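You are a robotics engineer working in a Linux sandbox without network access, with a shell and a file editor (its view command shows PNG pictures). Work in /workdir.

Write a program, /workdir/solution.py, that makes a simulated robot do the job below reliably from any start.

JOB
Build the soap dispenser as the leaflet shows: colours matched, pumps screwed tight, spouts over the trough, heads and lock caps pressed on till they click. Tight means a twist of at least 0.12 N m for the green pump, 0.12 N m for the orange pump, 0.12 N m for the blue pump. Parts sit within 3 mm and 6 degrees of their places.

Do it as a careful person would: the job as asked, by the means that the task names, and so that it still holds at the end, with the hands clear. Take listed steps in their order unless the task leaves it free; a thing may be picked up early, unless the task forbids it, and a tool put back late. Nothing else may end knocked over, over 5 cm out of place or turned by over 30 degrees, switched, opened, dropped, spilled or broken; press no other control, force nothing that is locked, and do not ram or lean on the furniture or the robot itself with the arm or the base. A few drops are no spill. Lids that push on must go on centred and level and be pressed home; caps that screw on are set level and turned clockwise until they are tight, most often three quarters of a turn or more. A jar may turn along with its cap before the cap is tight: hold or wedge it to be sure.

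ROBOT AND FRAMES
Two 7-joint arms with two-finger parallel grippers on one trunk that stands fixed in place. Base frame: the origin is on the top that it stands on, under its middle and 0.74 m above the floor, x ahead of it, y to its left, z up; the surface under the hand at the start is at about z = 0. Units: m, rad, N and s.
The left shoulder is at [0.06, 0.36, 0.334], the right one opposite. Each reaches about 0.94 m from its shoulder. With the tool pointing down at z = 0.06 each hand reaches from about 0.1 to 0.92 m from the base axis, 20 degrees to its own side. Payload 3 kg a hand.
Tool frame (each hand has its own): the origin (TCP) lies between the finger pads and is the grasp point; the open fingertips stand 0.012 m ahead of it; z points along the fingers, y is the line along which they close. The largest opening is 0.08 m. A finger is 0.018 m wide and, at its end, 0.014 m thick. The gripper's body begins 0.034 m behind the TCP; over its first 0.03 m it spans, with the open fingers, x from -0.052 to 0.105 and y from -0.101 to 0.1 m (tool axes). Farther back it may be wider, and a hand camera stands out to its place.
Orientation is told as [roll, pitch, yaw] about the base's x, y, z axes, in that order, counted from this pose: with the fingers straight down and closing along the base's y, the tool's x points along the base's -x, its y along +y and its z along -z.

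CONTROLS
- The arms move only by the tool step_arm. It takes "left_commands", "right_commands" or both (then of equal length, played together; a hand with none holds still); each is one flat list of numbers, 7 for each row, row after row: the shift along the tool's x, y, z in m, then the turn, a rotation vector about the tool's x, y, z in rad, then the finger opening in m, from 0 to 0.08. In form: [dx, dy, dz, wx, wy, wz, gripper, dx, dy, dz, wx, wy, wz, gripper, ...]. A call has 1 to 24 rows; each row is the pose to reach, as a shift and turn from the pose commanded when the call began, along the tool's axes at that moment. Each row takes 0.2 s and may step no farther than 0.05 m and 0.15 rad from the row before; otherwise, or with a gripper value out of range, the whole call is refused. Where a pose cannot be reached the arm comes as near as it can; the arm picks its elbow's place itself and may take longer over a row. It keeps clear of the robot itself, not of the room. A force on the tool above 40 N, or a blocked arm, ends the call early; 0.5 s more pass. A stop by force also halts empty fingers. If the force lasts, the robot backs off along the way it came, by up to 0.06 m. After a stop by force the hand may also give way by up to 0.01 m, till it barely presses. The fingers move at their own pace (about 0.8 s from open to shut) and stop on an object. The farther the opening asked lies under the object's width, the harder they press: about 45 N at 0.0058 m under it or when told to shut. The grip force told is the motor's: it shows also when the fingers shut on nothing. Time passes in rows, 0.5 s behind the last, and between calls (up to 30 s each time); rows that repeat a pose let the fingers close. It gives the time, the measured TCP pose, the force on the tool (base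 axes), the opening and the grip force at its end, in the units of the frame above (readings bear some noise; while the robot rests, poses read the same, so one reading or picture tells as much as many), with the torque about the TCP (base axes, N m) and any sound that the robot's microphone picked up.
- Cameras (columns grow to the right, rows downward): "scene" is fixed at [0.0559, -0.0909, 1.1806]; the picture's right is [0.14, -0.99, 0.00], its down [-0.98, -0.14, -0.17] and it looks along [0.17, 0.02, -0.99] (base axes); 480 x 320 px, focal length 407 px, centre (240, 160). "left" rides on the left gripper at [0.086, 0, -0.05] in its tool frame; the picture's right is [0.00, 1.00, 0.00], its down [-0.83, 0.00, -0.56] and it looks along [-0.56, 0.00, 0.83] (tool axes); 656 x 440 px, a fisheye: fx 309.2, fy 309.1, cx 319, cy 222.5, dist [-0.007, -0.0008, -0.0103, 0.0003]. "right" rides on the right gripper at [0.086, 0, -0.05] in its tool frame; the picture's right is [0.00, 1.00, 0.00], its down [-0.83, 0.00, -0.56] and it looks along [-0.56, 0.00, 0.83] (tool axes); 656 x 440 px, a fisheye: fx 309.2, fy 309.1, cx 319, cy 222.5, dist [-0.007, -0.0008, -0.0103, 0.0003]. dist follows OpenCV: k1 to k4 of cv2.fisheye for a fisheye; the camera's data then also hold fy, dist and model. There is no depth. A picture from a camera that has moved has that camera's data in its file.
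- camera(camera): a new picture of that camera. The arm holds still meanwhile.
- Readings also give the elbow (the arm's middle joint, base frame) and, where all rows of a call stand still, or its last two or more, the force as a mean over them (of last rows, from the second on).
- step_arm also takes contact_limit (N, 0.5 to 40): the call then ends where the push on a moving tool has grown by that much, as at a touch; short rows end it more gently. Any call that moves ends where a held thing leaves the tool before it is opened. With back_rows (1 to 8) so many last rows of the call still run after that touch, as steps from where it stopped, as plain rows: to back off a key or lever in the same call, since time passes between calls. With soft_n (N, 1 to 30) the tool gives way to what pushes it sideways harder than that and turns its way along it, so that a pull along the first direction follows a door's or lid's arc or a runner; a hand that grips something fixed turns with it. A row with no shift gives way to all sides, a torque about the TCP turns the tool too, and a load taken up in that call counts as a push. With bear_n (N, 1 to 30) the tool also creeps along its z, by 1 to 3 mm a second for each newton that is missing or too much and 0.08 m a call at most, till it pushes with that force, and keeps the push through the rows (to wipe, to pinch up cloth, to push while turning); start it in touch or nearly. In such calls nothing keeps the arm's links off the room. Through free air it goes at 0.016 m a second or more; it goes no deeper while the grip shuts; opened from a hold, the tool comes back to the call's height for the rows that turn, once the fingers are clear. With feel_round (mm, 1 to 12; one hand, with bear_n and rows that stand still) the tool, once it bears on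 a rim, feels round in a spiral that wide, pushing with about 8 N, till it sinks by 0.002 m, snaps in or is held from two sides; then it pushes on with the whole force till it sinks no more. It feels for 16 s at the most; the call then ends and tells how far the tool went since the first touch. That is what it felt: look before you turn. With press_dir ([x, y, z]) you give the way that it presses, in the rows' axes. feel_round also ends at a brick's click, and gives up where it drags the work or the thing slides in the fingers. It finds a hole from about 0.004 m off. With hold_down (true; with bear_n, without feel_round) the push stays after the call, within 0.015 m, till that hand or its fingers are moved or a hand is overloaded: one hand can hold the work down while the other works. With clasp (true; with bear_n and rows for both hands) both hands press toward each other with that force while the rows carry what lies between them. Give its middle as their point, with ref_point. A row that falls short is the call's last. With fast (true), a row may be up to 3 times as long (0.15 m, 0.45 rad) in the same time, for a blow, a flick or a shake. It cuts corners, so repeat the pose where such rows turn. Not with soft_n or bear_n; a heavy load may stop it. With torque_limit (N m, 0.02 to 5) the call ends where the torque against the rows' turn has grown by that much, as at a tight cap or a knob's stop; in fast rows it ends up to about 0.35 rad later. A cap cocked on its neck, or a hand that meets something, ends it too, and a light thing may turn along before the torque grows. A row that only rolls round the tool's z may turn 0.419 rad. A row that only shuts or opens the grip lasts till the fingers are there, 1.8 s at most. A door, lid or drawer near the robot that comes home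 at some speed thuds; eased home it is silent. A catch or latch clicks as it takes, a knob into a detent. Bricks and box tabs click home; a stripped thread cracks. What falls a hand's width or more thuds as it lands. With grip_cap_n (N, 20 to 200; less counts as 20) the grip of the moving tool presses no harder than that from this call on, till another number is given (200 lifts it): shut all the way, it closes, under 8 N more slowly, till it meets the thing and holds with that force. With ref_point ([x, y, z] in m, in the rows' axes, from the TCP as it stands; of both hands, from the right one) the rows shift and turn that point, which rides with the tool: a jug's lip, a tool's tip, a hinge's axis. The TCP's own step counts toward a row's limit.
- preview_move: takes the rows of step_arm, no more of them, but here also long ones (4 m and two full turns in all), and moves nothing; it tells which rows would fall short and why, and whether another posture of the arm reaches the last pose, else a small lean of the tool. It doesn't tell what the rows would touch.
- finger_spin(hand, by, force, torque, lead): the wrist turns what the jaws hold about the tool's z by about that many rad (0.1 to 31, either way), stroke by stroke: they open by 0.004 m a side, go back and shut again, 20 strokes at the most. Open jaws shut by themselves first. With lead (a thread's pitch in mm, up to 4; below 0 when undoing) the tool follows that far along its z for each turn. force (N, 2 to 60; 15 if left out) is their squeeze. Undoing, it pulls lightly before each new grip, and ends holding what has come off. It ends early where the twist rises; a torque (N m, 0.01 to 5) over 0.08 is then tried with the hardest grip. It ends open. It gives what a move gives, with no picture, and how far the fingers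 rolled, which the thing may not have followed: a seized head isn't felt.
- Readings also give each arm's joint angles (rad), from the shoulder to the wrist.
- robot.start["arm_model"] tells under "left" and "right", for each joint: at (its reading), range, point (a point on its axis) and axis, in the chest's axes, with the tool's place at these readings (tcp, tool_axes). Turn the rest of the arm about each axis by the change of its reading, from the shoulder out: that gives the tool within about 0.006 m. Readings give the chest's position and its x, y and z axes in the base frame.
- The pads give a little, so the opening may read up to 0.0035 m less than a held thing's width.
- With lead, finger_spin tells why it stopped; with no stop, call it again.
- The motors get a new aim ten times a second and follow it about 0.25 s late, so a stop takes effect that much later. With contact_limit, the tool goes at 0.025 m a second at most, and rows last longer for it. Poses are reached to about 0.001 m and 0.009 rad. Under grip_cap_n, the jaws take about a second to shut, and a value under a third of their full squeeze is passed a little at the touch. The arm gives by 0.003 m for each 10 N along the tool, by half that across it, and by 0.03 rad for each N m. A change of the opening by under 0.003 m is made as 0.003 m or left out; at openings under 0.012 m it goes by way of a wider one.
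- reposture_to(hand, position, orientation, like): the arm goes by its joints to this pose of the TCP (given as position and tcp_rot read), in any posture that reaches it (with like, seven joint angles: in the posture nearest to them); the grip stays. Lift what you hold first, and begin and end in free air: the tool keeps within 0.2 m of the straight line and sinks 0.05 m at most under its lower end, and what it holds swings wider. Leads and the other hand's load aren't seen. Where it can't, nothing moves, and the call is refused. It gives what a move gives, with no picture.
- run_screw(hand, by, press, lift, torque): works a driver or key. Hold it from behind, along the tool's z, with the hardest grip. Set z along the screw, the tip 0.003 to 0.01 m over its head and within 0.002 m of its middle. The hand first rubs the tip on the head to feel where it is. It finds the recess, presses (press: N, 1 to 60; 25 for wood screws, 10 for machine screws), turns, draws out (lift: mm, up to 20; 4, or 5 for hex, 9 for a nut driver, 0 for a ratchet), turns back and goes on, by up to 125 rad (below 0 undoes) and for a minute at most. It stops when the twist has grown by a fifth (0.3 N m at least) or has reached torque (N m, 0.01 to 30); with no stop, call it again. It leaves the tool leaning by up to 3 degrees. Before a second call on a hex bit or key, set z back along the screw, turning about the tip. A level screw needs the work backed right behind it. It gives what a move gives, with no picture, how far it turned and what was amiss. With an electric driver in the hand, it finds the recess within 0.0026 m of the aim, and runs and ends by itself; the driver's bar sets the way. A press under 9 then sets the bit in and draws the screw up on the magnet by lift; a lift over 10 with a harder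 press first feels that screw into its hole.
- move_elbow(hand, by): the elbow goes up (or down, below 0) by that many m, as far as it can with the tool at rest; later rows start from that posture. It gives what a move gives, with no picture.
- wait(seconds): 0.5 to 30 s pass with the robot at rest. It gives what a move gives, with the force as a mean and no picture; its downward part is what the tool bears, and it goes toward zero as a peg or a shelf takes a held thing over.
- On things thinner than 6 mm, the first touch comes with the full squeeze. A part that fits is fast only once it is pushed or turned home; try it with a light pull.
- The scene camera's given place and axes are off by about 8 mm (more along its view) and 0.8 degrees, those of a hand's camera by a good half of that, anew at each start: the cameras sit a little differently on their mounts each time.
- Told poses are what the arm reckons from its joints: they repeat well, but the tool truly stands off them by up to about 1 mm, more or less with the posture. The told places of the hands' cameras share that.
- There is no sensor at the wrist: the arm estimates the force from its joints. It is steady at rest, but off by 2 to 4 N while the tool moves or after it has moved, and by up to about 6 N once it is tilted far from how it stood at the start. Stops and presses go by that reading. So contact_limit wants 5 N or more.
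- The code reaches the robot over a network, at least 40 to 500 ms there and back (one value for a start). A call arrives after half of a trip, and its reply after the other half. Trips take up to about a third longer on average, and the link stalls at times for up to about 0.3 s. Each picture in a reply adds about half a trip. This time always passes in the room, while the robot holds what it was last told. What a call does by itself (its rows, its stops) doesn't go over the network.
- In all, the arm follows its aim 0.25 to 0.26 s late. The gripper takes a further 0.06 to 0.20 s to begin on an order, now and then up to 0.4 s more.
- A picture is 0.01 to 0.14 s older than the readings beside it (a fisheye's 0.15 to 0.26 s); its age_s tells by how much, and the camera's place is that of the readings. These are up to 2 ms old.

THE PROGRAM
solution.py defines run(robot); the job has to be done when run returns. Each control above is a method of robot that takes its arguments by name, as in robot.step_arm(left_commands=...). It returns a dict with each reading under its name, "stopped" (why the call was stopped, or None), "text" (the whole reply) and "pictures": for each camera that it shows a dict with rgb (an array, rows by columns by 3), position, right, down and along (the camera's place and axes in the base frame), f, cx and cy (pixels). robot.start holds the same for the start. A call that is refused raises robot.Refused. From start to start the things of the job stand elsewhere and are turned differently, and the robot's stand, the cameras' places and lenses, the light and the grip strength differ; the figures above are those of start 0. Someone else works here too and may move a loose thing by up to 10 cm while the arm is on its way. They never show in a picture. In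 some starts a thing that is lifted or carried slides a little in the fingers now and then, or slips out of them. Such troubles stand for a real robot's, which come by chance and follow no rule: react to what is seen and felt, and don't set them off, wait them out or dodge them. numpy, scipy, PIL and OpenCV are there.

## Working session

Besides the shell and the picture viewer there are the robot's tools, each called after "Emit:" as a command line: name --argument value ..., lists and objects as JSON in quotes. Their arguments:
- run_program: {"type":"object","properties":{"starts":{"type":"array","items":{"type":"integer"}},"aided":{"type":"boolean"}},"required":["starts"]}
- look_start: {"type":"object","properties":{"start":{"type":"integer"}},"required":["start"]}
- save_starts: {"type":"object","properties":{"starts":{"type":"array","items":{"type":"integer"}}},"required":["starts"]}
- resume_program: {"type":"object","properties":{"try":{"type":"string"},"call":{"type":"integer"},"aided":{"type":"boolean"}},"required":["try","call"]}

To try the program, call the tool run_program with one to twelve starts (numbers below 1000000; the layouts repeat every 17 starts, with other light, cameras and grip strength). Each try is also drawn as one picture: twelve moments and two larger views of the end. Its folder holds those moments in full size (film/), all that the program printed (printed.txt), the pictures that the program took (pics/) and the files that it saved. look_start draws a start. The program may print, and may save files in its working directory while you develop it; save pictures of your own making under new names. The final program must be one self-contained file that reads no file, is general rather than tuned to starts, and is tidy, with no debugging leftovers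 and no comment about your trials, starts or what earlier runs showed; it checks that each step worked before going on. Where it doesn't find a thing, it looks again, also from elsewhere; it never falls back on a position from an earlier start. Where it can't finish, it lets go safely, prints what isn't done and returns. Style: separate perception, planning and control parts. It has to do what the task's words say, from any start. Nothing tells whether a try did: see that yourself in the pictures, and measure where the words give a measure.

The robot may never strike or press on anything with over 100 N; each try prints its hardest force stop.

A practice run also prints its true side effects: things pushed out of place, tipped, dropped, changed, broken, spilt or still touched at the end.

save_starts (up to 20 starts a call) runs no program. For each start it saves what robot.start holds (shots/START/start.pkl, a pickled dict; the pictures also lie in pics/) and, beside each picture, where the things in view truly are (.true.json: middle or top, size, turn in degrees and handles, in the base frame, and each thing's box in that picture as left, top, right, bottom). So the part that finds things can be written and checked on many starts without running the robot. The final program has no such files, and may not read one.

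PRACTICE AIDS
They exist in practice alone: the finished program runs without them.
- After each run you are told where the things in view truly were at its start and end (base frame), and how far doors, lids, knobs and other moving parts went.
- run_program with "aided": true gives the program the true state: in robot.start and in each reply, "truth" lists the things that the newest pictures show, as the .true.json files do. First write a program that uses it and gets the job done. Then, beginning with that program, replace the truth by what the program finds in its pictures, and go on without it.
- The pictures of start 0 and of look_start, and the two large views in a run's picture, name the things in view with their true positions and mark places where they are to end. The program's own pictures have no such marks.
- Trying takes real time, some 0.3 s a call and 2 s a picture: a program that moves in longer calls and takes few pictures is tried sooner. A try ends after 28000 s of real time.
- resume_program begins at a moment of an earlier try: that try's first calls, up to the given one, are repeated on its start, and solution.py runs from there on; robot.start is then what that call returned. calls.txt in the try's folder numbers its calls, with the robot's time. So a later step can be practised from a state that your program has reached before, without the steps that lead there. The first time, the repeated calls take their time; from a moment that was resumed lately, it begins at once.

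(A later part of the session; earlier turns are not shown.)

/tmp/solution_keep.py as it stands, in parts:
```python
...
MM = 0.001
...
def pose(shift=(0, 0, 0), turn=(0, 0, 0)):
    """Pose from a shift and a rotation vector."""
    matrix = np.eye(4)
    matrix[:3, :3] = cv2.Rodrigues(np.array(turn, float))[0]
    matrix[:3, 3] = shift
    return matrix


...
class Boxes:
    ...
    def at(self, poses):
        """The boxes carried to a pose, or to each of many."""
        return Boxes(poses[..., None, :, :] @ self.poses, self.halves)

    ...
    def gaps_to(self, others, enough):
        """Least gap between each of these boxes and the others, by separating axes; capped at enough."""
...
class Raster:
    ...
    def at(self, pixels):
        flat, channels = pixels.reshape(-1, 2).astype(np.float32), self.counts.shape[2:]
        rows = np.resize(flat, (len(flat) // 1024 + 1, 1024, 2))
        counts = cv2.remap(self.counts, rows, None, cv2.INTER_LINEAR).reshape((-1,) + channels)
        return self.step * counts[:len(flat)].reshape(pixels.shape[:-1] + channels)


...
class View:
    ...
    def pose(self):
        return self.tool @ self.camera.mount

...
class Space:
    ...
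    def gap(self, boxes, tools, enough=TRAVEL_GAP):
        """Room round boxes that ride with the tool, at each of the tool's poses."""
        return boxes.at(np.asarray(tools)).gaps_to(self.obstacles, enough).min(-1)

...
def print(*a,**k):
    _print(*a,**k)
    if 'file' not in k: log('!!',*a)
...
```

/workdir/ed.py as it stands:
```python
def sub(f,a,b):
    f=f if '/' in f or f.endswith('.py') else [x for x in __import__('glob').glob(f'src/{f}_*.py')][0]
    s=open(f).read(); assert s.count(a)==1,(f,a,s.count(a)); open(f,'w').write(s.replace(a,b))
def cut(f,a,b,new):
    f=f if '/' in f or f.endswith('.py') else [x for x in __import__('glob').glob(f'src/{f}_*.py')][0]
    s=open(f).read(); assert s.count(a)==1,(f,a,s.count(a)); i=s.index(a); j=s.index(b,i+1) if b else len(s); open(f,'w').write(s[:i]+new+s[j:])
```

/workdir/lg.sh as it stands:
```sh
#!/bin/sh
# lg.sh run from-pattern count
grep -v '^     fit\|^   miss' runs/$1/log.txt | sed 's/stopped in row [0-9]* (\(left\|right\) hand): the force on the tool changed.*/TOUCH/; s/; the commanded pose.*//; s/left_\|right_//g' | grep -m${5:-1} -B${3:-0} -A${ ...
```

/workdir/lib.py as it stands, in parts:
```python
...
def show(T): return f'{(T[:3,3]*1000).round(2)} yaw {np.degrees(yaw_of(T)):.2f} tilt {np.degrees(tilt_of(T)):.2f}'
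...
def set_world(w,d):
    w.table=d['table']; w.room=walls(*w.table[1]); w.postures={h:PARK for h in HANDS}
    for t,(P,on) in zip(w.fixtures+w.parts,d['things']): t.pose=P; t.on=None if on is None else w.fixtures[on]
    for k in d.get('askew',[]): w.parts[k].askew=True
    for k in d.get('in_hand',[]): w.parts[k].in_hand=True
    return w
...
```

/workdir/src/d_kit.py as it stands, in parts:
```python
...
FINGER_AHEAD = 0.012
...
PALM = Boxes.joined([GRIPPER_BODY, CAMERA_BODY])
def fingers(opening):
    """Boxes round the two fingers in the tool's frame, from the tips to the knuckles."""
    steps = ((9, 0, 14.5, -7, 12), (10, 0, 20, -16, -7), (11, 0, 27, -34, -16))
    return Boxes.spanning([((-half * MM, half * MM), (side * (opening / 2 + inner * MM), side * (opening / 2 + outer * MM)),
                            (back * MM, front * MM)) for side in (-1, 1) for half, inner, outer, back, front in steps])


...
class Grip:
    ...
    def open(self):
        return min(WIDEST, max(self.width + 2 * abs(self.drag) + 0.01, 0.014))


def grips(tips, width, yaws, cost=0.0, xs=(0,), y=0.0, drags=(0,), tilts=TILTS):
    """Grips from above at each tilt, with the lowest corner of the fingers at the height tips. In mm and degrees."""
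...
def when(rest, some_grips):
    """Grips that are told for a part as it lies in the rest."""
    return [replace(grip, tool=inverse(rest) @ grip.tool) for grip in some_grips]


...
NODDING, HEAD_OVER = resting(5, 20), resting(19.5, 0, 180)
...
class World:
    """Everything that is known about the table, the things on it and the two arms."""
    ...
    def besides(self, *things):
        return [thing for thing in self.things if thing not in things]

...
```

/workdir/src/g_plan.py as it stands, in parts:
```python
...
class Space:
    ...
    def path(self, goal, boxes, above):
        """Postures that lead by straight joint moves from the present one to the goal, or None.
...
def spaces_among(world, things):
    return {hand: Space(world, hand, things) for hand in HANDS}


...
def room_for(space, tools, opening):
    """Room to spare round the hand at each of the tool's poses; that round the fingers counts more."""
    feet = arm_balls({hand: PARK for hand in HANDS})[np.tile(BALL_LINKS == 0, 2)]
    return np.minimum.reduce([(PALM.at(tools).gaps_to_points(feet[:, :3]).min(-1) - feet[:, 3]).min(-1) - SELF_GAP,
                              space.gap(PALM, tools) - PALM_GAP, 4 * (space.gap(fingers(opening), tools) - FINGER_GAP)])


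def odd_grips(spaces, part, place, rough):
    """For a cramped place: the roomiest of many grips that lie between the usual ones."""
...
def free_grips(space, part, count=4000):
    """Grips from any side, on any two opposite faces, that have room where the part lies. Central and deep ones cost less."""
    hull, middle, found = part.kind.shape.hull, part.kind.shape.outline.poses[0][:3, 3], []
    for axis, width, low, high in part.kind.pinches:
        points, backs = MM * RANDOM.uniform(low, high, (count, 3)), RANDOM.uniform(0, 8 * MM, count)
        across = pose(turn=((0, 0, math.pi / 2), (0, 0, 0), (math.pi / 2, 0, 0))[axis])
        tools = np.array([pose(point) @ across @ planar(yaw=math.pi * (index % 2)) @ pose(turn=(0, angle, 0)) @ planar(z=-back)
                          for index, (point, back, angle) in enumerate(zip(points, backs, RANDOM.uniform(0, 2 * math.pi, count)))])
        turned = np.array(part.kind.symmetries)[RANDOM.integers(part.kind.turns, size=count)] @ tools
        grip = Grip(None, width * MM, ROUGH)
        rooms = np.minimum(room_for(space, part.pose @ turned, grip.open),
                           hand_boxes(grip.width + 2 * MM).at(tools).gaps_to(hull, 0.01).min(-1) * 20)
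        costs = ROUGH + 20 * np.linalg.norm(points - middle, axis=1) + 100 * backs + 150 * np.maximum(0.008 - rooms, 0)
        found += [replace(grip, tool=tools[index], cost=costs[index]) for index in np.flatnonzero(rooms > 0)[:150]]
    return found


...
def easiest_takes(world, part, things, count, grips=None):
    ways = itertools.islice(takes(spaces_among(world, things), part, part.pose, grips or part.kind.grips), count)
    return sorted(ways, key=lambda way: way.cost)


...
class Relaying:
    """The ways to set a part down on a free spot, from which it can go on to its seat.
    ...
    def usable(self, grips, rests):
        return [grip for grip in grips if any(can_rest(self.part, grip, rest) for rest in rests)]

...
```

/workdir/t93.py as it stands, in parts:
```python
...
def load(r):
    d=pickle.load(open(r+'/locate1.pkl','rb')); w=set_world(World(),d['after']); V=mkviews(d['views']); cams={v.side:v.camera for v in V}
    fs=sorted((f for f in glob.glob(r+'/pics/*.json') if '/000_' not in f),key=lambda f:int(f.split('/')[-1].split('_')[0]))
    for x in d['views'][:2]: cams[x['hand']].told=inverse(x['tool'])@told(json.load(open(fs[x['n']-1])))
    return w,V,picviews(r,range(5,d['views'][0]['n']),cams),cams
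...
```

```bash
cd /workdir && cat o1.txt | tail -2 | cut -c1-300; cat t84.py t114.py; W=200 ./lg.sh 040_start81 "INJECT green pump head\|INJECT orange pump head\|INJECT blue pump head" 0 60 1 | grep -v "fit v" | head -50
```

```text
6 RELAY-bar:l0.0+0.4+0.3 plat plat plat trou:l0.6+0.1+1.8 bott bott bott bar cap cap:l1.2+1.3+0.2 pump pump pump head head:r1.8+0.5+0.2 head 42
7 RELAY-bar:l0.0+0.3+0.3 plat plat plat trou:l2.3+0.8+0.6 bott bott bott:l0.6+2.7+0.4 bar cap cap pump pump pump head head:l1.5+1.0+0.2 head 34
# plans from the world after a logged locate: run:n:part
from lib import *
for a in sys.argv[1:]:
    run,n,k=a.split(':'); d=pickle.load(open(f'runs/{run}/locate{n}.pkl','rb')); w=set_world(World(),d['after']); p=w.parts[int(k)]; out=[]; t=time.time(); p.handled=True
    print(a,p,show(p.pose),p.askew,end=' ')
    for _ in range(5):
        T=next_transfer(w,p)
        if not T: out.append('NONE'); break
        g=T.part.kind.grips.index(T.grip) if T.grip in T.part.kind.grips else -1
        out.append(('' if T.seats else 'RELAY-')+f"{T.part}:{T.hand[0]}#{g} {T.grip.cost:.1f}+{T.take.cost:.1f}+{T.leave.cost:.1f} to {T.leave.place[:2,3].round(2)} tilt{np.degrees(tilt_of(T.leave.place)):.0f}")
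        T.part.pose=settled(T.part,T.leave.place,ROLL); T.part.on=None; T.part.askew=False
        if T.seats: break
    print(' | '.join(out),round(time.time()-t),flush=True)
from lib import *
run,n,k=sys.argv[1].split(':'); d=pickle.load(open(f'runs/{run}/locate{n}.pkl','rb')); w=set_world(World(),d['after']); p=w.parts[int(k)]; p.handled=True
R=Relaying(w,p,p.pose); print('table',w.table.round(2).tolist(),'seating grips',len(R.seating.grips))
for way in takes(R.spaces,p,p.pose,p.kind.grips):
    print(way.hand,p.kind.grips.index(way.grip),round(way.take.cost,1),[bool(can_rest(p,way.grip,r)) for r in R.uprights+list(R.lays)],bool(R.stands_up(way.hand,way.grip)))
cv2.imwrite('pics/a.png',topmap(w))
   INJECT green pump head [455.8 51.3 184.8|11.5 23.8 49.5]
!! green pump head: the green pump head has slipped out of the fingers
== t=2924.2 recover False
   ** v376 green pump head [ 0.481 -0.156  0.01 ] -> [ 0.45  -0.037  0.01 ] yaw 10.0->21.0 tilt 180
   fallen green pump head [457.2 -55.8 19.5|177.0 32.5 -0.0] 0.63/985 askew=False T[-0.0, 0.4, -0.5] yaw0.2 tilt180/180
locate 15 18 doubt [] moved ['green pump head[457.2 -55.8 19.5|177.0 32.5 -0.0]']
   recovered t=2992.6 cpu=428
!! green pump head: no hand can get at it
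== t=2992.6 recover True
locate 16 14 doubt [] moved []
   recovered t=3075.9 cpu=442
!! green pump head: no hand can get at it
== t=3075.9 recover False
locate 17 14 doubt [] moved []
   recovered t=3144.7 cpu=456
!! green pump head: no hand can get at it
== t=3144.7 recover True
locate 18 14 doubt [] moved []
   recovered t=3209.1 cpu=470
!! green pump head: no hand can get at it
== t=3209.1 recover True
locate 19 14 doubt [] moved []
   recovered t=3276.8 cpu=483
== t=3276.8 cpu=492 take orange pump head left grip#54 1.2+0.4+0.3 
       orange pump head True T[-0.8, 0.2, 0.0] yaw-0.6 tilt0/0
       orange pump head True T[-0.9, -0.0, 0.0] yaw-0.9 tilt0/0
   took True w=0.0219
   hand v452 before T[1.2, -0.3, -0.1] yaw0.1 tilt0/0 after T[1.2, -0.3, -0.1] yaw0.1 tilt0/0 d=[0.0 -0.0 0.0|-0.0 -0.0 0.0]
       stand True T[0.3, 0.8, 0.5] yaw0.3 tilt0/0
   hand v453 before T[0.5, -0.6, -0.4] yaw0.1 tilt0/0 after T[0.5, -0.6, -0.4] yaw0.1 tilt0/0 d=[0.0 -0.0 0.0|-0.0 -0.0 0.0]
       stand True T[0.3, 0.8, 0.5] yaw0.4 tilt0/0
       orange pump False T[-0.0, 0.0, 0.3] yaw0.0 tilt0/0
     t=3329.7 z=155.1 F=[-1.  -1.7  1.1] Tz=0.15 w=0.0219  TOUCH
   touch [0.5 0.6 9.9|-0.0 0.1 -0.2] short=0
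     t=3337.8 z=149.7 F=[-0.8 -3.   0.5] Tz=-0.12 w=0.0216  stopped in row 5 (left hand): it sank and bears again, or is held from two sides
     t=3342.5 z=144.1 F=[-5.6  1.9 29.4] Tz=0.05 w=0.0216 snap 
   seated [-0.6 2.3 -1.1|-0.1 -0.7 -0.2] fast=True
== t=3349.2 cpu=501 take blue pump head left grip#10 0.3+0.6+0.2 
       blue pump head True T[-0.2, 0.9, 0.0] yaw0.3 tilt0/0
       blue pump head True T[-0.2, 0.7, 0.0] yaw-0.4 tilt0/0
   took True w=0.0222
   hand v457 before T[0.0, -0.3, -0.1] yaw-0.6 tilt0/0 after T[0.2, -0.3, -0.1] yaw-0.1 tilt0/0 d=[-0.0 0.0 0.0|0.0 0.0 -0.5]
       stand True T[0.7, 0.2, 0.5] yaw0.4 tilt0/0
   hand v458 before T[0.5, 0.1, 0.2] yaw0.4 tilt0/0 after T[0.6, 0.1, 0.2] yaw0.5 tilt0/0 d=[-0.0 0.0 0.0|0.0 0.0 -0.2]
       stand True T[0.5, 0.2, 0.5] yaw0.3 tilt0/0
       blue pump True T[0.6, 0.1, 0.3] yaw0.0 tilt0/0
     t=3393.1 z=147.1 F=[ 0.2 -2.2 -1.3] Tz=0.11 w=0.0222  TOUCH
   touch [-0.4 -0.2 3.9|-0.1 0.0 -0.2] short=0
     t=3394.7 z=142.2 F=[-1.8  0.  13.3] Tz=0.18 w=0.0222 snap 
   seated [0.0 0.1 -1.0|-0.0 -0.1 -0.1] fast=True
```

```bash
cd /workdir && (python t84.py 040_start81:15:13 > o1.txt 2>&1 &); python t114.py 040_start81:15:13; sleep 5; cat o1.txt
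```

```text
table [[-0.09, -0.65], [0.74, 0.94]] seating grips 72
```

View /workdir/pics/a.png

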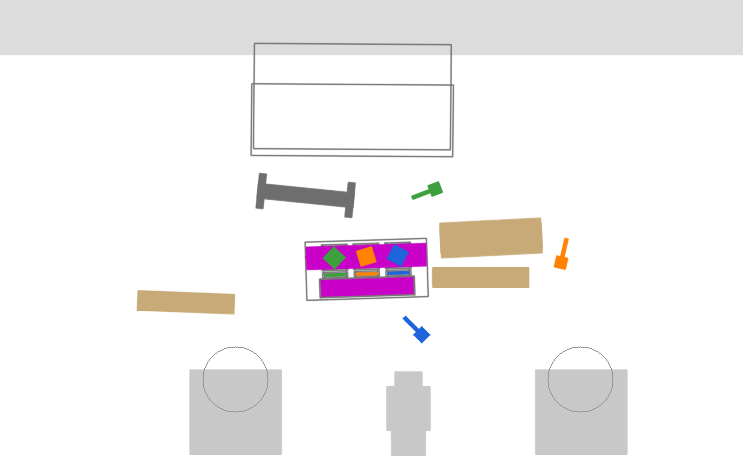

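```bash
cd /workdir && sleep 30; cat o1.txt; cat > t122.py <<'EOF'
from lib import *
for a in sys.argv[1:]:
    run,n,k=a.split(':'); d=pickle.load(open(f'runs/{run}/locate{n}.pkl','rb')); w=set_world(World(),d['after']); p=w.parts[int(k)]; p.handled=True
    sp=spaces_among(w,w.besides(p)); t=time.time()
    og=odd_grips(sp,p,p.pose,True); fg=free_grips(sp['left'],p); print(a,p,show(p.pose),'odd',len(og),'free',len(fg),round(time.time()-t))
    R=Relaying(w,p,p.pose)
    for name,rests in (('up',R.uprights),('lays',R.lays),('any',R.any_rests)):
        u=R.usable(og+fg,rests); t=time.time(); ways=easiest_takes(w,p,w.besides(p),12,u) if u else []
        print(name,len(u),len(ways),[f'{x.hand[0]}{x.grip.width*1000:.0f}:{x.cost:.1f}' for x in ways],round(time.time()-t))
EOF
python t122.py 040_start81:15:13
```

```text
040_start81:15:13 green pump head [457.17 -55.75  19.5 ] yaw 20.83 tilt 180.00 False NONE 8
040_start81:15:13 green pump head [457.17 -55.75  19.5 ] yaw 20.83 tilt 180.00 odd 0 free 0 6
up 0 0 [] 0
lays 0 0 [] 0
any 0 0 [] 0
```

```bash
cd /workdir && cat > t123.py <<'EOF'
from lib import *
run,n,k=sys.argv[1].split(':'); d=pickle.load(open(f'runs/{run}/locate{n}.pkl','rb')); w=set_world(World(),d['after']); p=w.parts[int(k)]; p.handled=True
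sp=spaces_among(w,w.besides(p))['left']
for tips in (3,6,10,14):
  for g in when(HEAD_OVER,grips(tips,62.5,[0,180],y=-19.75,tilts=np.radians([-10,0,10]))+grips(tips,23,[90,-90],tilts=np.radians([0]))):
    T=p.pose@g.tool
    print(tips,g.width,show(T),{str(t):round(1000*x,1) for t in w.besides(p) for x in [PALM.at(T).gaps_to(t.hull,0.05).min()] if x<0.02}, sp.gap(fingers(g.open),[T]),room_for(sp,np.array([T]),g.open))
EOF
python t123.py 040_start81:15:13 | head -20; sed -n 215,322p src/d_kit.py
```

```text
3 0.0625 [450.14 -37.29  16.38] yaw 20.83 tilt 170.00 {'leaflet': np.float64(-7.0)} [0.003] [-0.0095]
3 0.0625 [450.14 -37.29  15.  ] yaw 20.83 tilt 180.00 {'leaflet': np.float64(9.9)} [0.003] [0.0074]
3 0.0625 [450.14 -37.29  16.38] yaw 20.83 tilt 170.00 {'pump rack': np.float64(14.6)} [0.003] [0.0088]
3 0.0625 [450.14 -37.29  16.38] yaw -159.17 tilt 170.00 {'pump rack': np.float64(-24.9)} [0.003] [-0.0274]
3 0.0625 [450.14 -37.29  15.  ] yaw -159.17 tilt 180.00 {'pump rack': np.float64(-20.2)} [0.003] [-0.0227]
3 0.0625 [450.14 -37.29  16.38] yaw -159.17 tilt 170.00 {'pump rack': np.float64(-9.1)} [0.003] [-0.0116]
3 0.023 [457.17 -55.75  15.  ] yaw 110.83 tilt 180.00 {'leaflet': np.float64(-9.2), 'pump rack': np.float64(-23.0)} [0.003] [-0.0255]
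3 0.023 [457.17 -55.75  15.  ] yaw -69.17 tilt 180.00 {'leaflet': np.float64(-10.0), 'pump rack': np.float64(-22.0)} [0.003] [-0.0245]
6 0.0625 [450.14 -37.29  19.38] yaw 20.83 tilt 170.00 {'leaflet': np.float64(-5.6)} [0.006] [-0.0081]
6 0.0625 [450.14 -37.29  18.  ] yaw 20.83 tilt 180.00 {'leaflet': np.float64(11.3)} [0.006] [0.0088]
6 0.0625 [450.14 -37.29  19.38] yaw 20.83 tilt 170.00 {'pump rack': np.float64(14.6)} [0.006] [0.0121]
6 0.0625 [450.14 -37.29  19.38] yaw -159.17 tilt 170.00 {'pump rack': np.float64(-24.9)} [0.006] [-0.0274]
6 0.0625 [450.14 -37.29  18.  ] yaw -159.17 tilt 180.00 {'pump rack': np.float64(-17.4)} [0.006] [-0.0199]
6 0.0625 [450.14 -37.29  19.38] yaw -159.17 tilt 170.00 {'pump rack': np.float64(-7.9)} [0.006] [-0.0104]
6 0.023 [457.17 -55.75  18.  ] yaw 110.83 tilt 180.00 {'leaflet': np.float64(-7.7), 'pump rack': np.float64(-23.0)} [0.006] [-0.0255]
6 0.023 [457.17 -55.75  18.  ] yaw -69.17 tilt 180.00 {'leaflet': np.float64(-8.6), 'pump rack': np.float64(-22.0)} [0.006] [-0.0245]
10 0.0625 [450.14 -37.29  23.38] yaw 20.83 tilt 170.00 {'leaflet': np.float64(-3.6)} [0.01] [-0.0061]
10 0.0625 [450.14 -37.29  22.  ] yaw 20.83 tilt 180.00 {'leaflet': np.float64(13.3)} [0.01] [0.0108]
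10 0.0625 [450.14 -37.29  23.38] yaw 20.83 tilt 170.00 {'pump rack': np.float64(14.9)} [0.01] [0.0124]
10 0.0625 [450.14 -37.29  23.38] yaw -159.17 tilt 170.00 {'pump rack': np.float64(-24.9)} [0.01] [-0.0274]
    colour: str = ""
    seat: np.ndarray = None
    pose: np.ndarray = None
    on: "Thing" = None
    in_hand: bool = False
    askew: bool = False                         # it has fallen, and may lie any way
    handled: bool = False                       # it has been in a hand, or has fallen
    fast: bool = False                          # seen to sit well, pressed home or screwed tight
    turned: float = 0.0                         # how far it has been screwed on
    failed: set = field(default_factory=set)    # the hands and grips with which it could not be taken

    def __str__(self):
        return f"{self.colour} {self.kind.name}".strip()

    @property
    def seated(self):
        return self.on is not None and self.on.kind is STAND

    @property
    def tint(self):
        return self.colour or self.kind.tint

    @property
    def loose(self):
        return self.pose is not None and not self.seated and not self.in_hand

    @property
    def done(self):
        return self.seated and self.fast

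    @property
    def rests(self):
        return self.kind.rests + self.kind.falls * self.handled

    @property
    def hull(self):
        return self.kind.shape.hull.at(self.pose)


def alike(part, place):
    return [place @ turn for turn in part.kind.symmetries]


def settled(part, place, reach):
    """The pose in which the part rests within reach of the place, or else the place itself."""
    corners, best = part.kind.shape.outline.corners()[0], place
    for rest, twin in itertools.product(part.rests, alike(part, place)):
        level = planar(yaw=yaw_of(twin @ inverse(rest))) @ rest
        moves = apply(twin, corners) - apply(level, corners)
        if np.abs(moves[:, 2]).max() < reach:
            reach, best = np.abs(moves[:, 2]).max(), shifted(level, moves.mean(0) * (1, 1, 0))
    return best


def kit():
    """The parts in the leaflet's order."""
    def part(kind, x, y, z, colour=""):
        return Thing(kind, colour, planar(x * MM, y * MM, z * MM))

    def one_in_each_bay(kind, y, z):
        return [part(kind, x, y, z, colour) for colour, x in BAYS.items()]

    bar_top = FLOOR + SHOULDER + BAR_THICKNESS
    return (one_in_each_bay(PLATE, SLOT_Y, FLOOR) + [part(TROUGH, 0, RECESS_Y, FLOOR)]
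            + one_in_each_bay(BOTTLE, POCKET_Y, FLOOR) + [part(BAR, 0, POCKET_Y, FLOOR + SHOULDER)]
            + [part(CAP, x, POCKET_Y, bar_top + 0.3) for x in POSTS]
            + one_in_each_bay(PUMP, POCKET_Y, bar_top + 1.8) + one_in_each_bay(HEAD, POCKET_Y, bar_top + 28.5))


class World:
    """Everything that is known about the table, the things on it and the two arms."""

    def __init__(self):
        self.parts = kit()
        self.fixtures = [Thing(kind) for kind in (STAND, LEAFLET, RACK, HOLDER, BOARD, CRADLE)]
        self.stand, self.leaflet, self.rack, self.holder, self.board, self.cradle = self.fixtures
        self.table = None
        self.room = None
        self.postures = {}

    @property
    def things(self):
        return [thing for thing in self.fixtures + self.parts if thing.pose is not None and not thing.in_hand]

    def besides(self, *things):
        return [thing for thing in self.things if thing not in things]

    @property
    def seated(self):
        return [part for part in self.parts if part.seated]

    def of_kind(self, kind):
        return [thing for thing in self.fixtures + self.parts if thing.kind is kind]

    def part(self, kind, colour=""):
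        return next(part for part in self.of_kind(kind) if part.colour == colour)

    def goal(self, part, like=None):
        """The part's pose in its seat; of those that look the same, the one nearest to the given pose."""
        goals = alike(part, self.stand.pose @ part.seat)
        return goals[0] if like is None else min(goals, key=lambda goal: angle_between(goal, like))

    def move(self, thing, place):
        """Moves a thing, and with it whatever rests on it."""
        for rider in self.parts:
            if rider.on is thing and thing.pose is not None:
                rider.pose = place @ inverse(thing.pose) @ rider.pose
        thing.pose = place
```

```bash
cd /workdir && python - <<'EOF'
from ed import *
sub('g','RANDOM.uniform(0, 8 * MM, count)','RANDOM.uniform(0, FINGER_AHEAD - MM, count)')
EOF
(python t84.py 040_start81:15:13 040_start82:25:13 040_start82:25:14 040_start82:25:15 > o1.txt 2>&1 &); python t122.py 040_start81:15:13;  grep -n "fallen\|INJECT" runs/040_start82/log.txt | cut -c1-200; sleep 60; cat o1.txt
```

```text
040_start81:15:13 green pump head [457.17 -55.75  19.5 ] yaw 20.83 tilt 180.00 odd 0 free 7 6
up 0 0 [] 0
lays 0 0 [] 0
any 7 12 ['r62:6.6', 'l62:6.6', 'l62:6.7', 'r62:6.7', 'l62:6.7', 'r62:6.7', 'r62:6.7', 'l62:6.8', 'r62:6.9', 'r62:6.9', 'l62:6.9', 'l62:6.9'] 0
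17:   INJECT lock bar [419.5 -412.2 140.1|-0.1 -0.0 0.2]
21:   fallen lock bar [419.7 -413.0 0.0|-0.0 -0.0 -179.9] 0.96/1564 askew=False T[-0.3, -0.0, 0.0] yaw-0.1 tilt0/0
104:   INJECT blue name plate [580.7 284.9 187.0|-26.2 -21.4 68.5]
108:   fallen blue name plate [511.9 323.9 2.0|11.4 121.6 121.6] 0.80/612 askew=False T[-1.0, -0.0, 0.5] yaw-0.3 tilt90/90
150:   fallen blue name plate [317.5 645.6 2.0|42.2 100.4 100.4] 0.86/704 askew=False T[0.1, -0.0, 0.2] yaw0.6 tilt90/90
192:   fallen blue name plate [318.8 645.6 2.0|41.5 101.1 101.1] 0.83/682 askew=False T[0.1, -0.0, -0.0] yaw-0.4 tilt90/90
234:   fallen blue name plate [317.9 645.2 2.0|41.7 100.9 100.9] 0.84/714 askew=False T[0.5, -0.0, 0.2] yaw-0.1 tilt90/90
276:   fallen blue name plate [318.3 645.5 2.0|41.4 101.1 101.1] 0.82/677 askew=False T[-0.3, -0.0, 0.4] yaw-0.4 tilt90/90
344:   INJECT orange bottle [149.9 193.6 133.9|-0.1 0.0 111.2]
348:   fallen orange bottle [123.8 133.8 22.7|31.4 109.1 109.1] 0.65/758 askew=False T[0.4, 0.3, 0.8] yaw-5.9 tilt90/90
389:   INJECT lock cap [257.3 258.6 188.0|-8.3 0.3 175.6]
392:   fallen lock cap [170.5 400.2 9.4|49.8 -93.4 -93.4] 0.63/510 askew=False T[347.3, 0.6, -425.6] yaw0.0 tilt0/90
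461:   fallen lock cap [155.6 411.2 9.4|82.5 42.6 42.6] 0.69/430 askew=False T[-336.5, 0.5, 433.8] yaw0.0 tilt0/90
537:   fallen lock cap [155.6 411.5 9.4|82.7 42.1 42.1] 0.60/436 askew=False T[0.2, -0.4, -1.9] yaw0.0 tilt88/90
581:   INJECT green pump [400.8 -207.5 203.3|-0.2 -0.0 44.8]
584:   fallen green pump [393.7 -211.9 90.0|0.0 0.0 60.0] 0.67/867 askew=False T[0.1, -0.3, 0.6] yaw0.0 tilt0/0
587:   fallen lock cap [156.1 411.8 9.4|83.0 41.2 41.2] 0.68/440 askew=False T[-0.3, -0.4, -2.0] yaw0.0 tilt88/90
715:   INJECT green pump head [489.4 -203.5 135.2|-0.0 0.2 -178.0]
719:   fallen green pump head [412.8 -138.2 18.6|106.7 4.5 112.5] 0.61/769 askew=True T[-0.1, 0.5, 1.2] yaw-16.9 tilt90/84
721:   fallen green pump head [413.3 -138.1 19.6|112.0 2.3 109.0] 0.62/756 askew=True
723:   fallen green pump head [413.3 -138.1 19.6|111.9 2.1 109.1] 0.63/756 askew=True
724:   fallen lock cap [168.5 414.0 9.4|86.3 -30.0 -30.0] 0.65/478 askew=False T[-0.8, -0.5, -0.2] yaw0.0 tilt88/90
729:   fallen green pump head [413.3 -138.0 19.7|113.2 0.9 107.4] 0.68/713 askew=True T[-0.6, 0.5, 0.7] yaw2.0 tilt90/90
734:   fallen green pump head [413.9 -138.2 19.9|111.6 0.3 109.6] 0.60/674 askew=True
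739:   fallen green pump head [413.9 -138.1 20.7|113.8 1.0 107.4] 0.65/692 askew=True T[-1.6, 0.4, 0.3] yaw2.9 tilt90/91
744:   fallen green pump head [414.1 -137.8 20.2|108.3 4.2 111.4] 0.67/651 askew=True T[-1.6, 0.8, 0.1] yaw-13.1 tilt90/86
040_start81:15:13 green pump head [457.17 -55.75  19.5 ] yaw 20.83 tilt 180.00 False RELAY-green pump head:r#-1 6.1+0.5+0.3 to [ 0.54 -0.26] tilt180 | RELAY-green pump head:r#151 4.9+1.3+0.6 to [ 0.54 -0.26] tilt100 | RELAY-green pump head:r#144 5.4+0.9+0.4 to [ 0.58 -0.26] tilt0 | green pump head:r#0 0.0+0.1+0.1 to [0.31 0.15] tilt0 15
040_start82:25:13 green pump head [ 412.83 -138.22   18.59] yaw 90.87 tilt 84.46 True NONE 9
040_start82:25:14 orange pump head [219.17 -63.99   0.  ] yaw -77.88 tilt 0.00 False orange pump head:l#1 0.3+0.2+0.2 to [0.34 0.14] tilt0 4
040_start82:25:15 blue pump head [ 579.91 -292.85    0.  ] yaw 45.44 tilt 0.00 False blue pump head:r#9 0.0+0.1+0.2 to [0.33 0.07] tilt0 3
```

```bash
cd /workdir && cat t103.py | head -30; python t103.py 2>&1 | tail -50 | cut -c1-220
```

```text
import re,glob
for f in sorted(glob.glob('runs/0[23][0-9]_*/log.txt')):
    if f<'runs/029': continue
    n=0; out=[]; t0=0
    for l in open(f):
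        m=re.match(r'== t=([\d.]+) .*take (.*?) (left|right)',l)
        if m: cur=m[2].replace('name ','').replace('lock ','').replace('pump head','head').split()[-1]; n+=1; t0=float(m[1])
        m=re.match(r'\s+t=([\d.]+) z=([\d.]+).*left the tool',l)
        if m: out.append(f'{n}:{cur}@z{float(m[2]):.0f}+{float(m[1])-t0:.0f}s')
    print(f[5:8],f.split('start')[1][:-8],f'({n})',' '.join(out),end=' || ')
029 34 (11) 4:plate@z185+28s || 029 35 (5) 3:plate@z258+88s || 029 36 (13)  || 029 37 (7)  || 029 38 (19) 1:plate@z120+36s || 029 39 (15) 4:trough@z251+64s || 029 40 (9) 4:plate@z230+108s || 029 41 (19) 1:bar@z362+55s ||
```

```bash
cd /workdir && sed -n 108,152p runs/040_start82/log.txt | cut -c1-200; cat t117.py; python t117.py | cut -c1-200
```

```text
   fallen blue name plate [511.9 323.9 2.0|11.4 121.6 121.6] 0.80/612 askew=False T[-1.0, -0.0, 0.5] yaw-0.3 tilt90/90
locate 4 18 doubt [] moved ['blue name plate[511.9 323.9 2.0|11.4 121.6 121.6]']
   recovered t=589.6 cpu=150
== t=589.6 cpu=157 take blue name plate left grip#78 4.0+0.4+0.4 RELAY [380.0 627.5 2.0|-84.9 -35.2 35.2]
     fit v89 blue name plate 3.0 [-0.5 -0.1 -0.6|-0.0 -0.4 -0.0] 0.73/164
     fit v89 blue name plate 1.0 [0.0 -0.1 -0.0|0.0 0.0 0.0] 0.74/163
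       blue name plate True T[-0.5, -0.0, 1.1] yaw0.1 tilt90/90
     fit v89 blue name plate 1.0 [-0.0 -0.1 0.0|-0.0 -0.0 -0.0] 0.74/163
     fit v90 blue name plate 1.0 [-0.6 -0.2 0.0|0.0 0.6 0.0] 0.95/113
     fit v90 blue name plate 1.0 [-0.6 -0.3 0.0|-0.0 0.2 0.0] 0.71/279
       blue name plate True T[0.1, -0.0, 1.1] yaw-0.1 tilt90/90
   took True w=0.0307
     fit v91 blue name plate 0.5 [0.6 -0.3 -0.2|-0.1 0.1 0.7] 0.92/47
     fit v91 blue name plate 3.0 [2.4 0.8 -0.0|-0.1 -0.1 0.2] 0.94/47
   hand v91 before T[-0.0, 0.2, 0.7] yaw1.0 tilt90/90 after T[-0.8, 0.6, 0.7] yaw1.0 tilt90/90 d=[0.8 -0.4 -0.0|0.0 0.0 0.0]
     fit v92 blue name plate 0.5 [-0.0 0.2 -0.1|-0.0 0.0 0.5] 0.98/47
     fit v92 blue name plate 3.0 [1.0 0.9 0.0|-0.0 -0.0 0.2] 0.93/47
   hand v92 before T[-0.6, 0.3, 0.8] yaw0.0 tilt90/90 after T[-0.6, 0.2, 0.8] yaw0.0 tilt90/90 d=[0.0 0.1 -0.0|0.0 0.0 0.0]
   miss [[0.3, 0.0], [0.3, 0.0]]
     t=652.3 z=12.2 F=[-1.1 -1.5 -0.8] Tz=0.03 w=0.0307  stopped in row 6 (left hand): the force on the tool changed by as much as was asked; the commanded pose now lies on the row's line, as far alon
     fit v93 blue name plate 3.0 [-1.1 -0.7 -0.3|-0.0 0.5 0.0] 0.92/131
     fit v93 blue name plate 1.0 [-0.0 -0.7 -0.0|0.0 -0.0 -0.0] 0.93/130
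       blue name plate True T[1.3, -0.0, 0.9] yaw-0.5 tilt90/90
== t=658.6 cpu=165 take blue name plate left grip#46 2.2+0.7+0.5 RELAY [340.0 667.5 0.0|0.0 0.0 135.0]
     fit v94 blue name plate 3.0 [0.8 0.1 0.2|0.0 0.5 0.0] 0.93/200
     fit v94 blue name plate 1.0 [0.0 0.1 0.0|0.0 -0.0 -0.0] 0.93/200
       blue name plate True T[0.3, -0.0, 0.8] yaw-0.9 tilt90/90
     fit v94 blue name plate 1.0 [-0.0 0.1 -0.0|0.0 -0.0 -0.0] 0.93/200
     fit v95 blue name plate 1.0 [0.6 -0.1 0.8|0.0 -0.8 -0.0] 0.79/155
     fit v95 blue name plate 1.0 [0.6 -0.2 0.3|-0.0 -1.3 -0.0] 0.77/355
       blue name plate True T[0.1, -0.0, 0.4] yaw0.3 tilt90/90
   took True w=0.0426
     fit v96 blue name plate 0.5 [0.2 0.8 0.5|0.4 -0.1 -0.1] 0.69/70
     fit v96 blue name plate 3.0 [0.1 2.3 0.3|-0.1 -0.1 -0.0] 0.73/72
   hand v96 before T[0.0, 0.0, 0.2] yaw0.1 tilt0/0 after T[0.0, -0.6, -0.2] yaw0.1 tilt0/0 d=[0.0 0.6 0.4|-0.0 0.0 -0.0]
     fit v97 blue name plate 0.5 [0.2 0.3 0.1|0.1 -0.1 -0.1] 0.72/70
     fit v97 blue name plate 3.0 [-0.1 1.9 -0.1|-0.0 -0.0 0.0] 0.71/71
   hand v97 before T[-0.4, -0.7, -0.3] yaw0.1 tilt0/0 after T[-0.4, -0.9, -0.3] yaw0.1 tilt0/0 d=[0.0 0.2 0.1|0.0 -0.0 0.0]
   miss [[-0.0, 0.0], [0.0, 0.1]]
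     fit v98 blue name plate 3.0 [0.2 2.6 0.2|0.0 0.0 0.4] 0.27/134
!! blue name plate: the blue name plate is not where it should be
== t=710.0 recover True
   fallen blue name plate [317.5 645.6 2.0|42.2 100.4 100.4] 0.86/704 askew=False T[0.1, -0.0, 0.2] yaw0.6 tilt90/90
locate 5 18 doubt [] moved []
   recovered t=785.1 cpu=186
import re,glob
for f in sorted(glob.glob('runs/0[34][0-9]_*/log.txt')):
    if f<'runs/037': continue
    L=[l for l in open(f).read().split('\n') if not l.startswith('     fit')]
    for i,l in enumerate(L):
        m=re.match(r'== t=.* take (\w+) name plate (left|right) grip#(\S+) .*RELAY \[(\S+) (\S+) 0.0\|',l)
        if m:
            blk=[]
            for l2 in L[i+1:]:
                if l2.startswith('=='): break
                blk.append(l2)
            t=' '.join(blk)
            if 'took True' not in t: continue
            print(f[5:-8],m[3],re.search(r'took True w=(\S+)',t)[1],'touch'*('force on the tool changed' in t.split('took True')[1]),'FELL' if 'not where' in t else 'slip' if 'slipped' in t else 'ok',re.findall(r'after (T\[.*?\] yaw\S+ tilt\S+)',t)[-1:])
037_start60 46 0.0426  slip []
037_start60 45 0.0426 touch ok ['T[0.3, -0.1, -0.3] yaw-0.2 tilt0/0']
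037_start60 46 0.0426 touch ok ['T[0.1, -0.3, -0.6] yaw0.0 tilt0/0']
037_start60 46 0.0426 touch ok ['T[-0.2, -1.6, 0.0] yaw-0.1 tilt1/0']
037_start60 46 0.0429 touch ok ['T[0.8, -1.3, 0.1] yaw0.1 tilt0/0']
037_start60 46 0.0429 touch ok ['T[0.4, -2.0, 0.2] yaw-0.1 tilt0/0']
038_start64 46 0.0425 touch ok ['T[0.1, -1.0, -0.2] yaw-0.2 tilt0/0']
038_start69 1 0.0032 touch ok ['T[-0.0, 0.3, 0.1] yaw0.3 tilt0/0']
038_start69 46 0.0427 touch ok ['T[-0.0, -0.5, -0.3] yaw0.1 tilt0/0']
038_start71 45 0.0428 touch ok ['T[0.3, 1.4, 0.7] yaw-0.2 tilt9/0']
038_start71 45 0.0428  ok []
039_start77 46 0.0426  slip []
040_start81 45 0.0426  ok ['T[-0.1, -0.4, 1.5] yaw0.0 tilt0/0']
040_start82 46 0.0426  FELL ['T[-0.4, -0.9, -0.3] yaw0.1 tilt0/0']
040_start82 46 0.0426  FELL ['T[0.1, -0.9, -0.7] yaw-0.1 tilt0/0']
040_start82 46 0.0426  FELL ['T[0.2, -0.3, -0.9] yaw-0.3 tilt1/0']
040_start82 46 0.0426  FELL ['T[0.3, -0.6, -0.3] yaw-0.2 tilt0/0']
040_start83 46 0.0427  ok ['T[0.0, -1.2, -0.2] yaw0.1 tilt0/0']
```

```bash
cd /workdir; grep -h "\*\* v.*name plate" runs/0[34]*/log.txt | awk '{print $NF}' | sort -n | uniq -c | tr '\n' ';'; echo; grep -h "name plate True T\|hand v" runs/0[34]*/log.txt | grep -o "tilt1[0-9][0-9]/[0-9]*" | sort | uniq -c; python - <<'EOF'
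import json
d=json.load(open('/workdir/shots/0/pics/000_scene.true.json')) if __import__('os').path.exists('/workdir/shots/0/pics/000_scene.true.json') else None
print([x for x in (d if isinstance(d,list) else d.get('things',d)) if 'plate' in x['name']][:2] if d else None)
EOF
```

```text
      4 0;      3 8;      1 12;      2 17;      1 82;      1 89;     12 90;
      3 tilt112/114
      4 tilt177/0
      1 tilt178/0
      1 tilt178/1
     15 tilt179/0
      1 tilt179/1
    113 tilt180/0
[{'name': 'green name plate', 'centre': [0.235, 0.123, 0.022], 'size': [0.044, 0.004, 0.032], 'yaw': -103.0, 'tilt': 0, 'foot_top_z': [0.006, 0.038], 'box': [168, 157, 184, 166]}, {'name': 'orange name plate', 'centre': [0.251, 0.191, 0.022], 'size': [0.044, 0.004, 0.032], 'yaw': -103.0, 'tilt': 0, 'foot_top_z': [0.006, 0.038], 'box': [146, 149, 162, 157]}]
```

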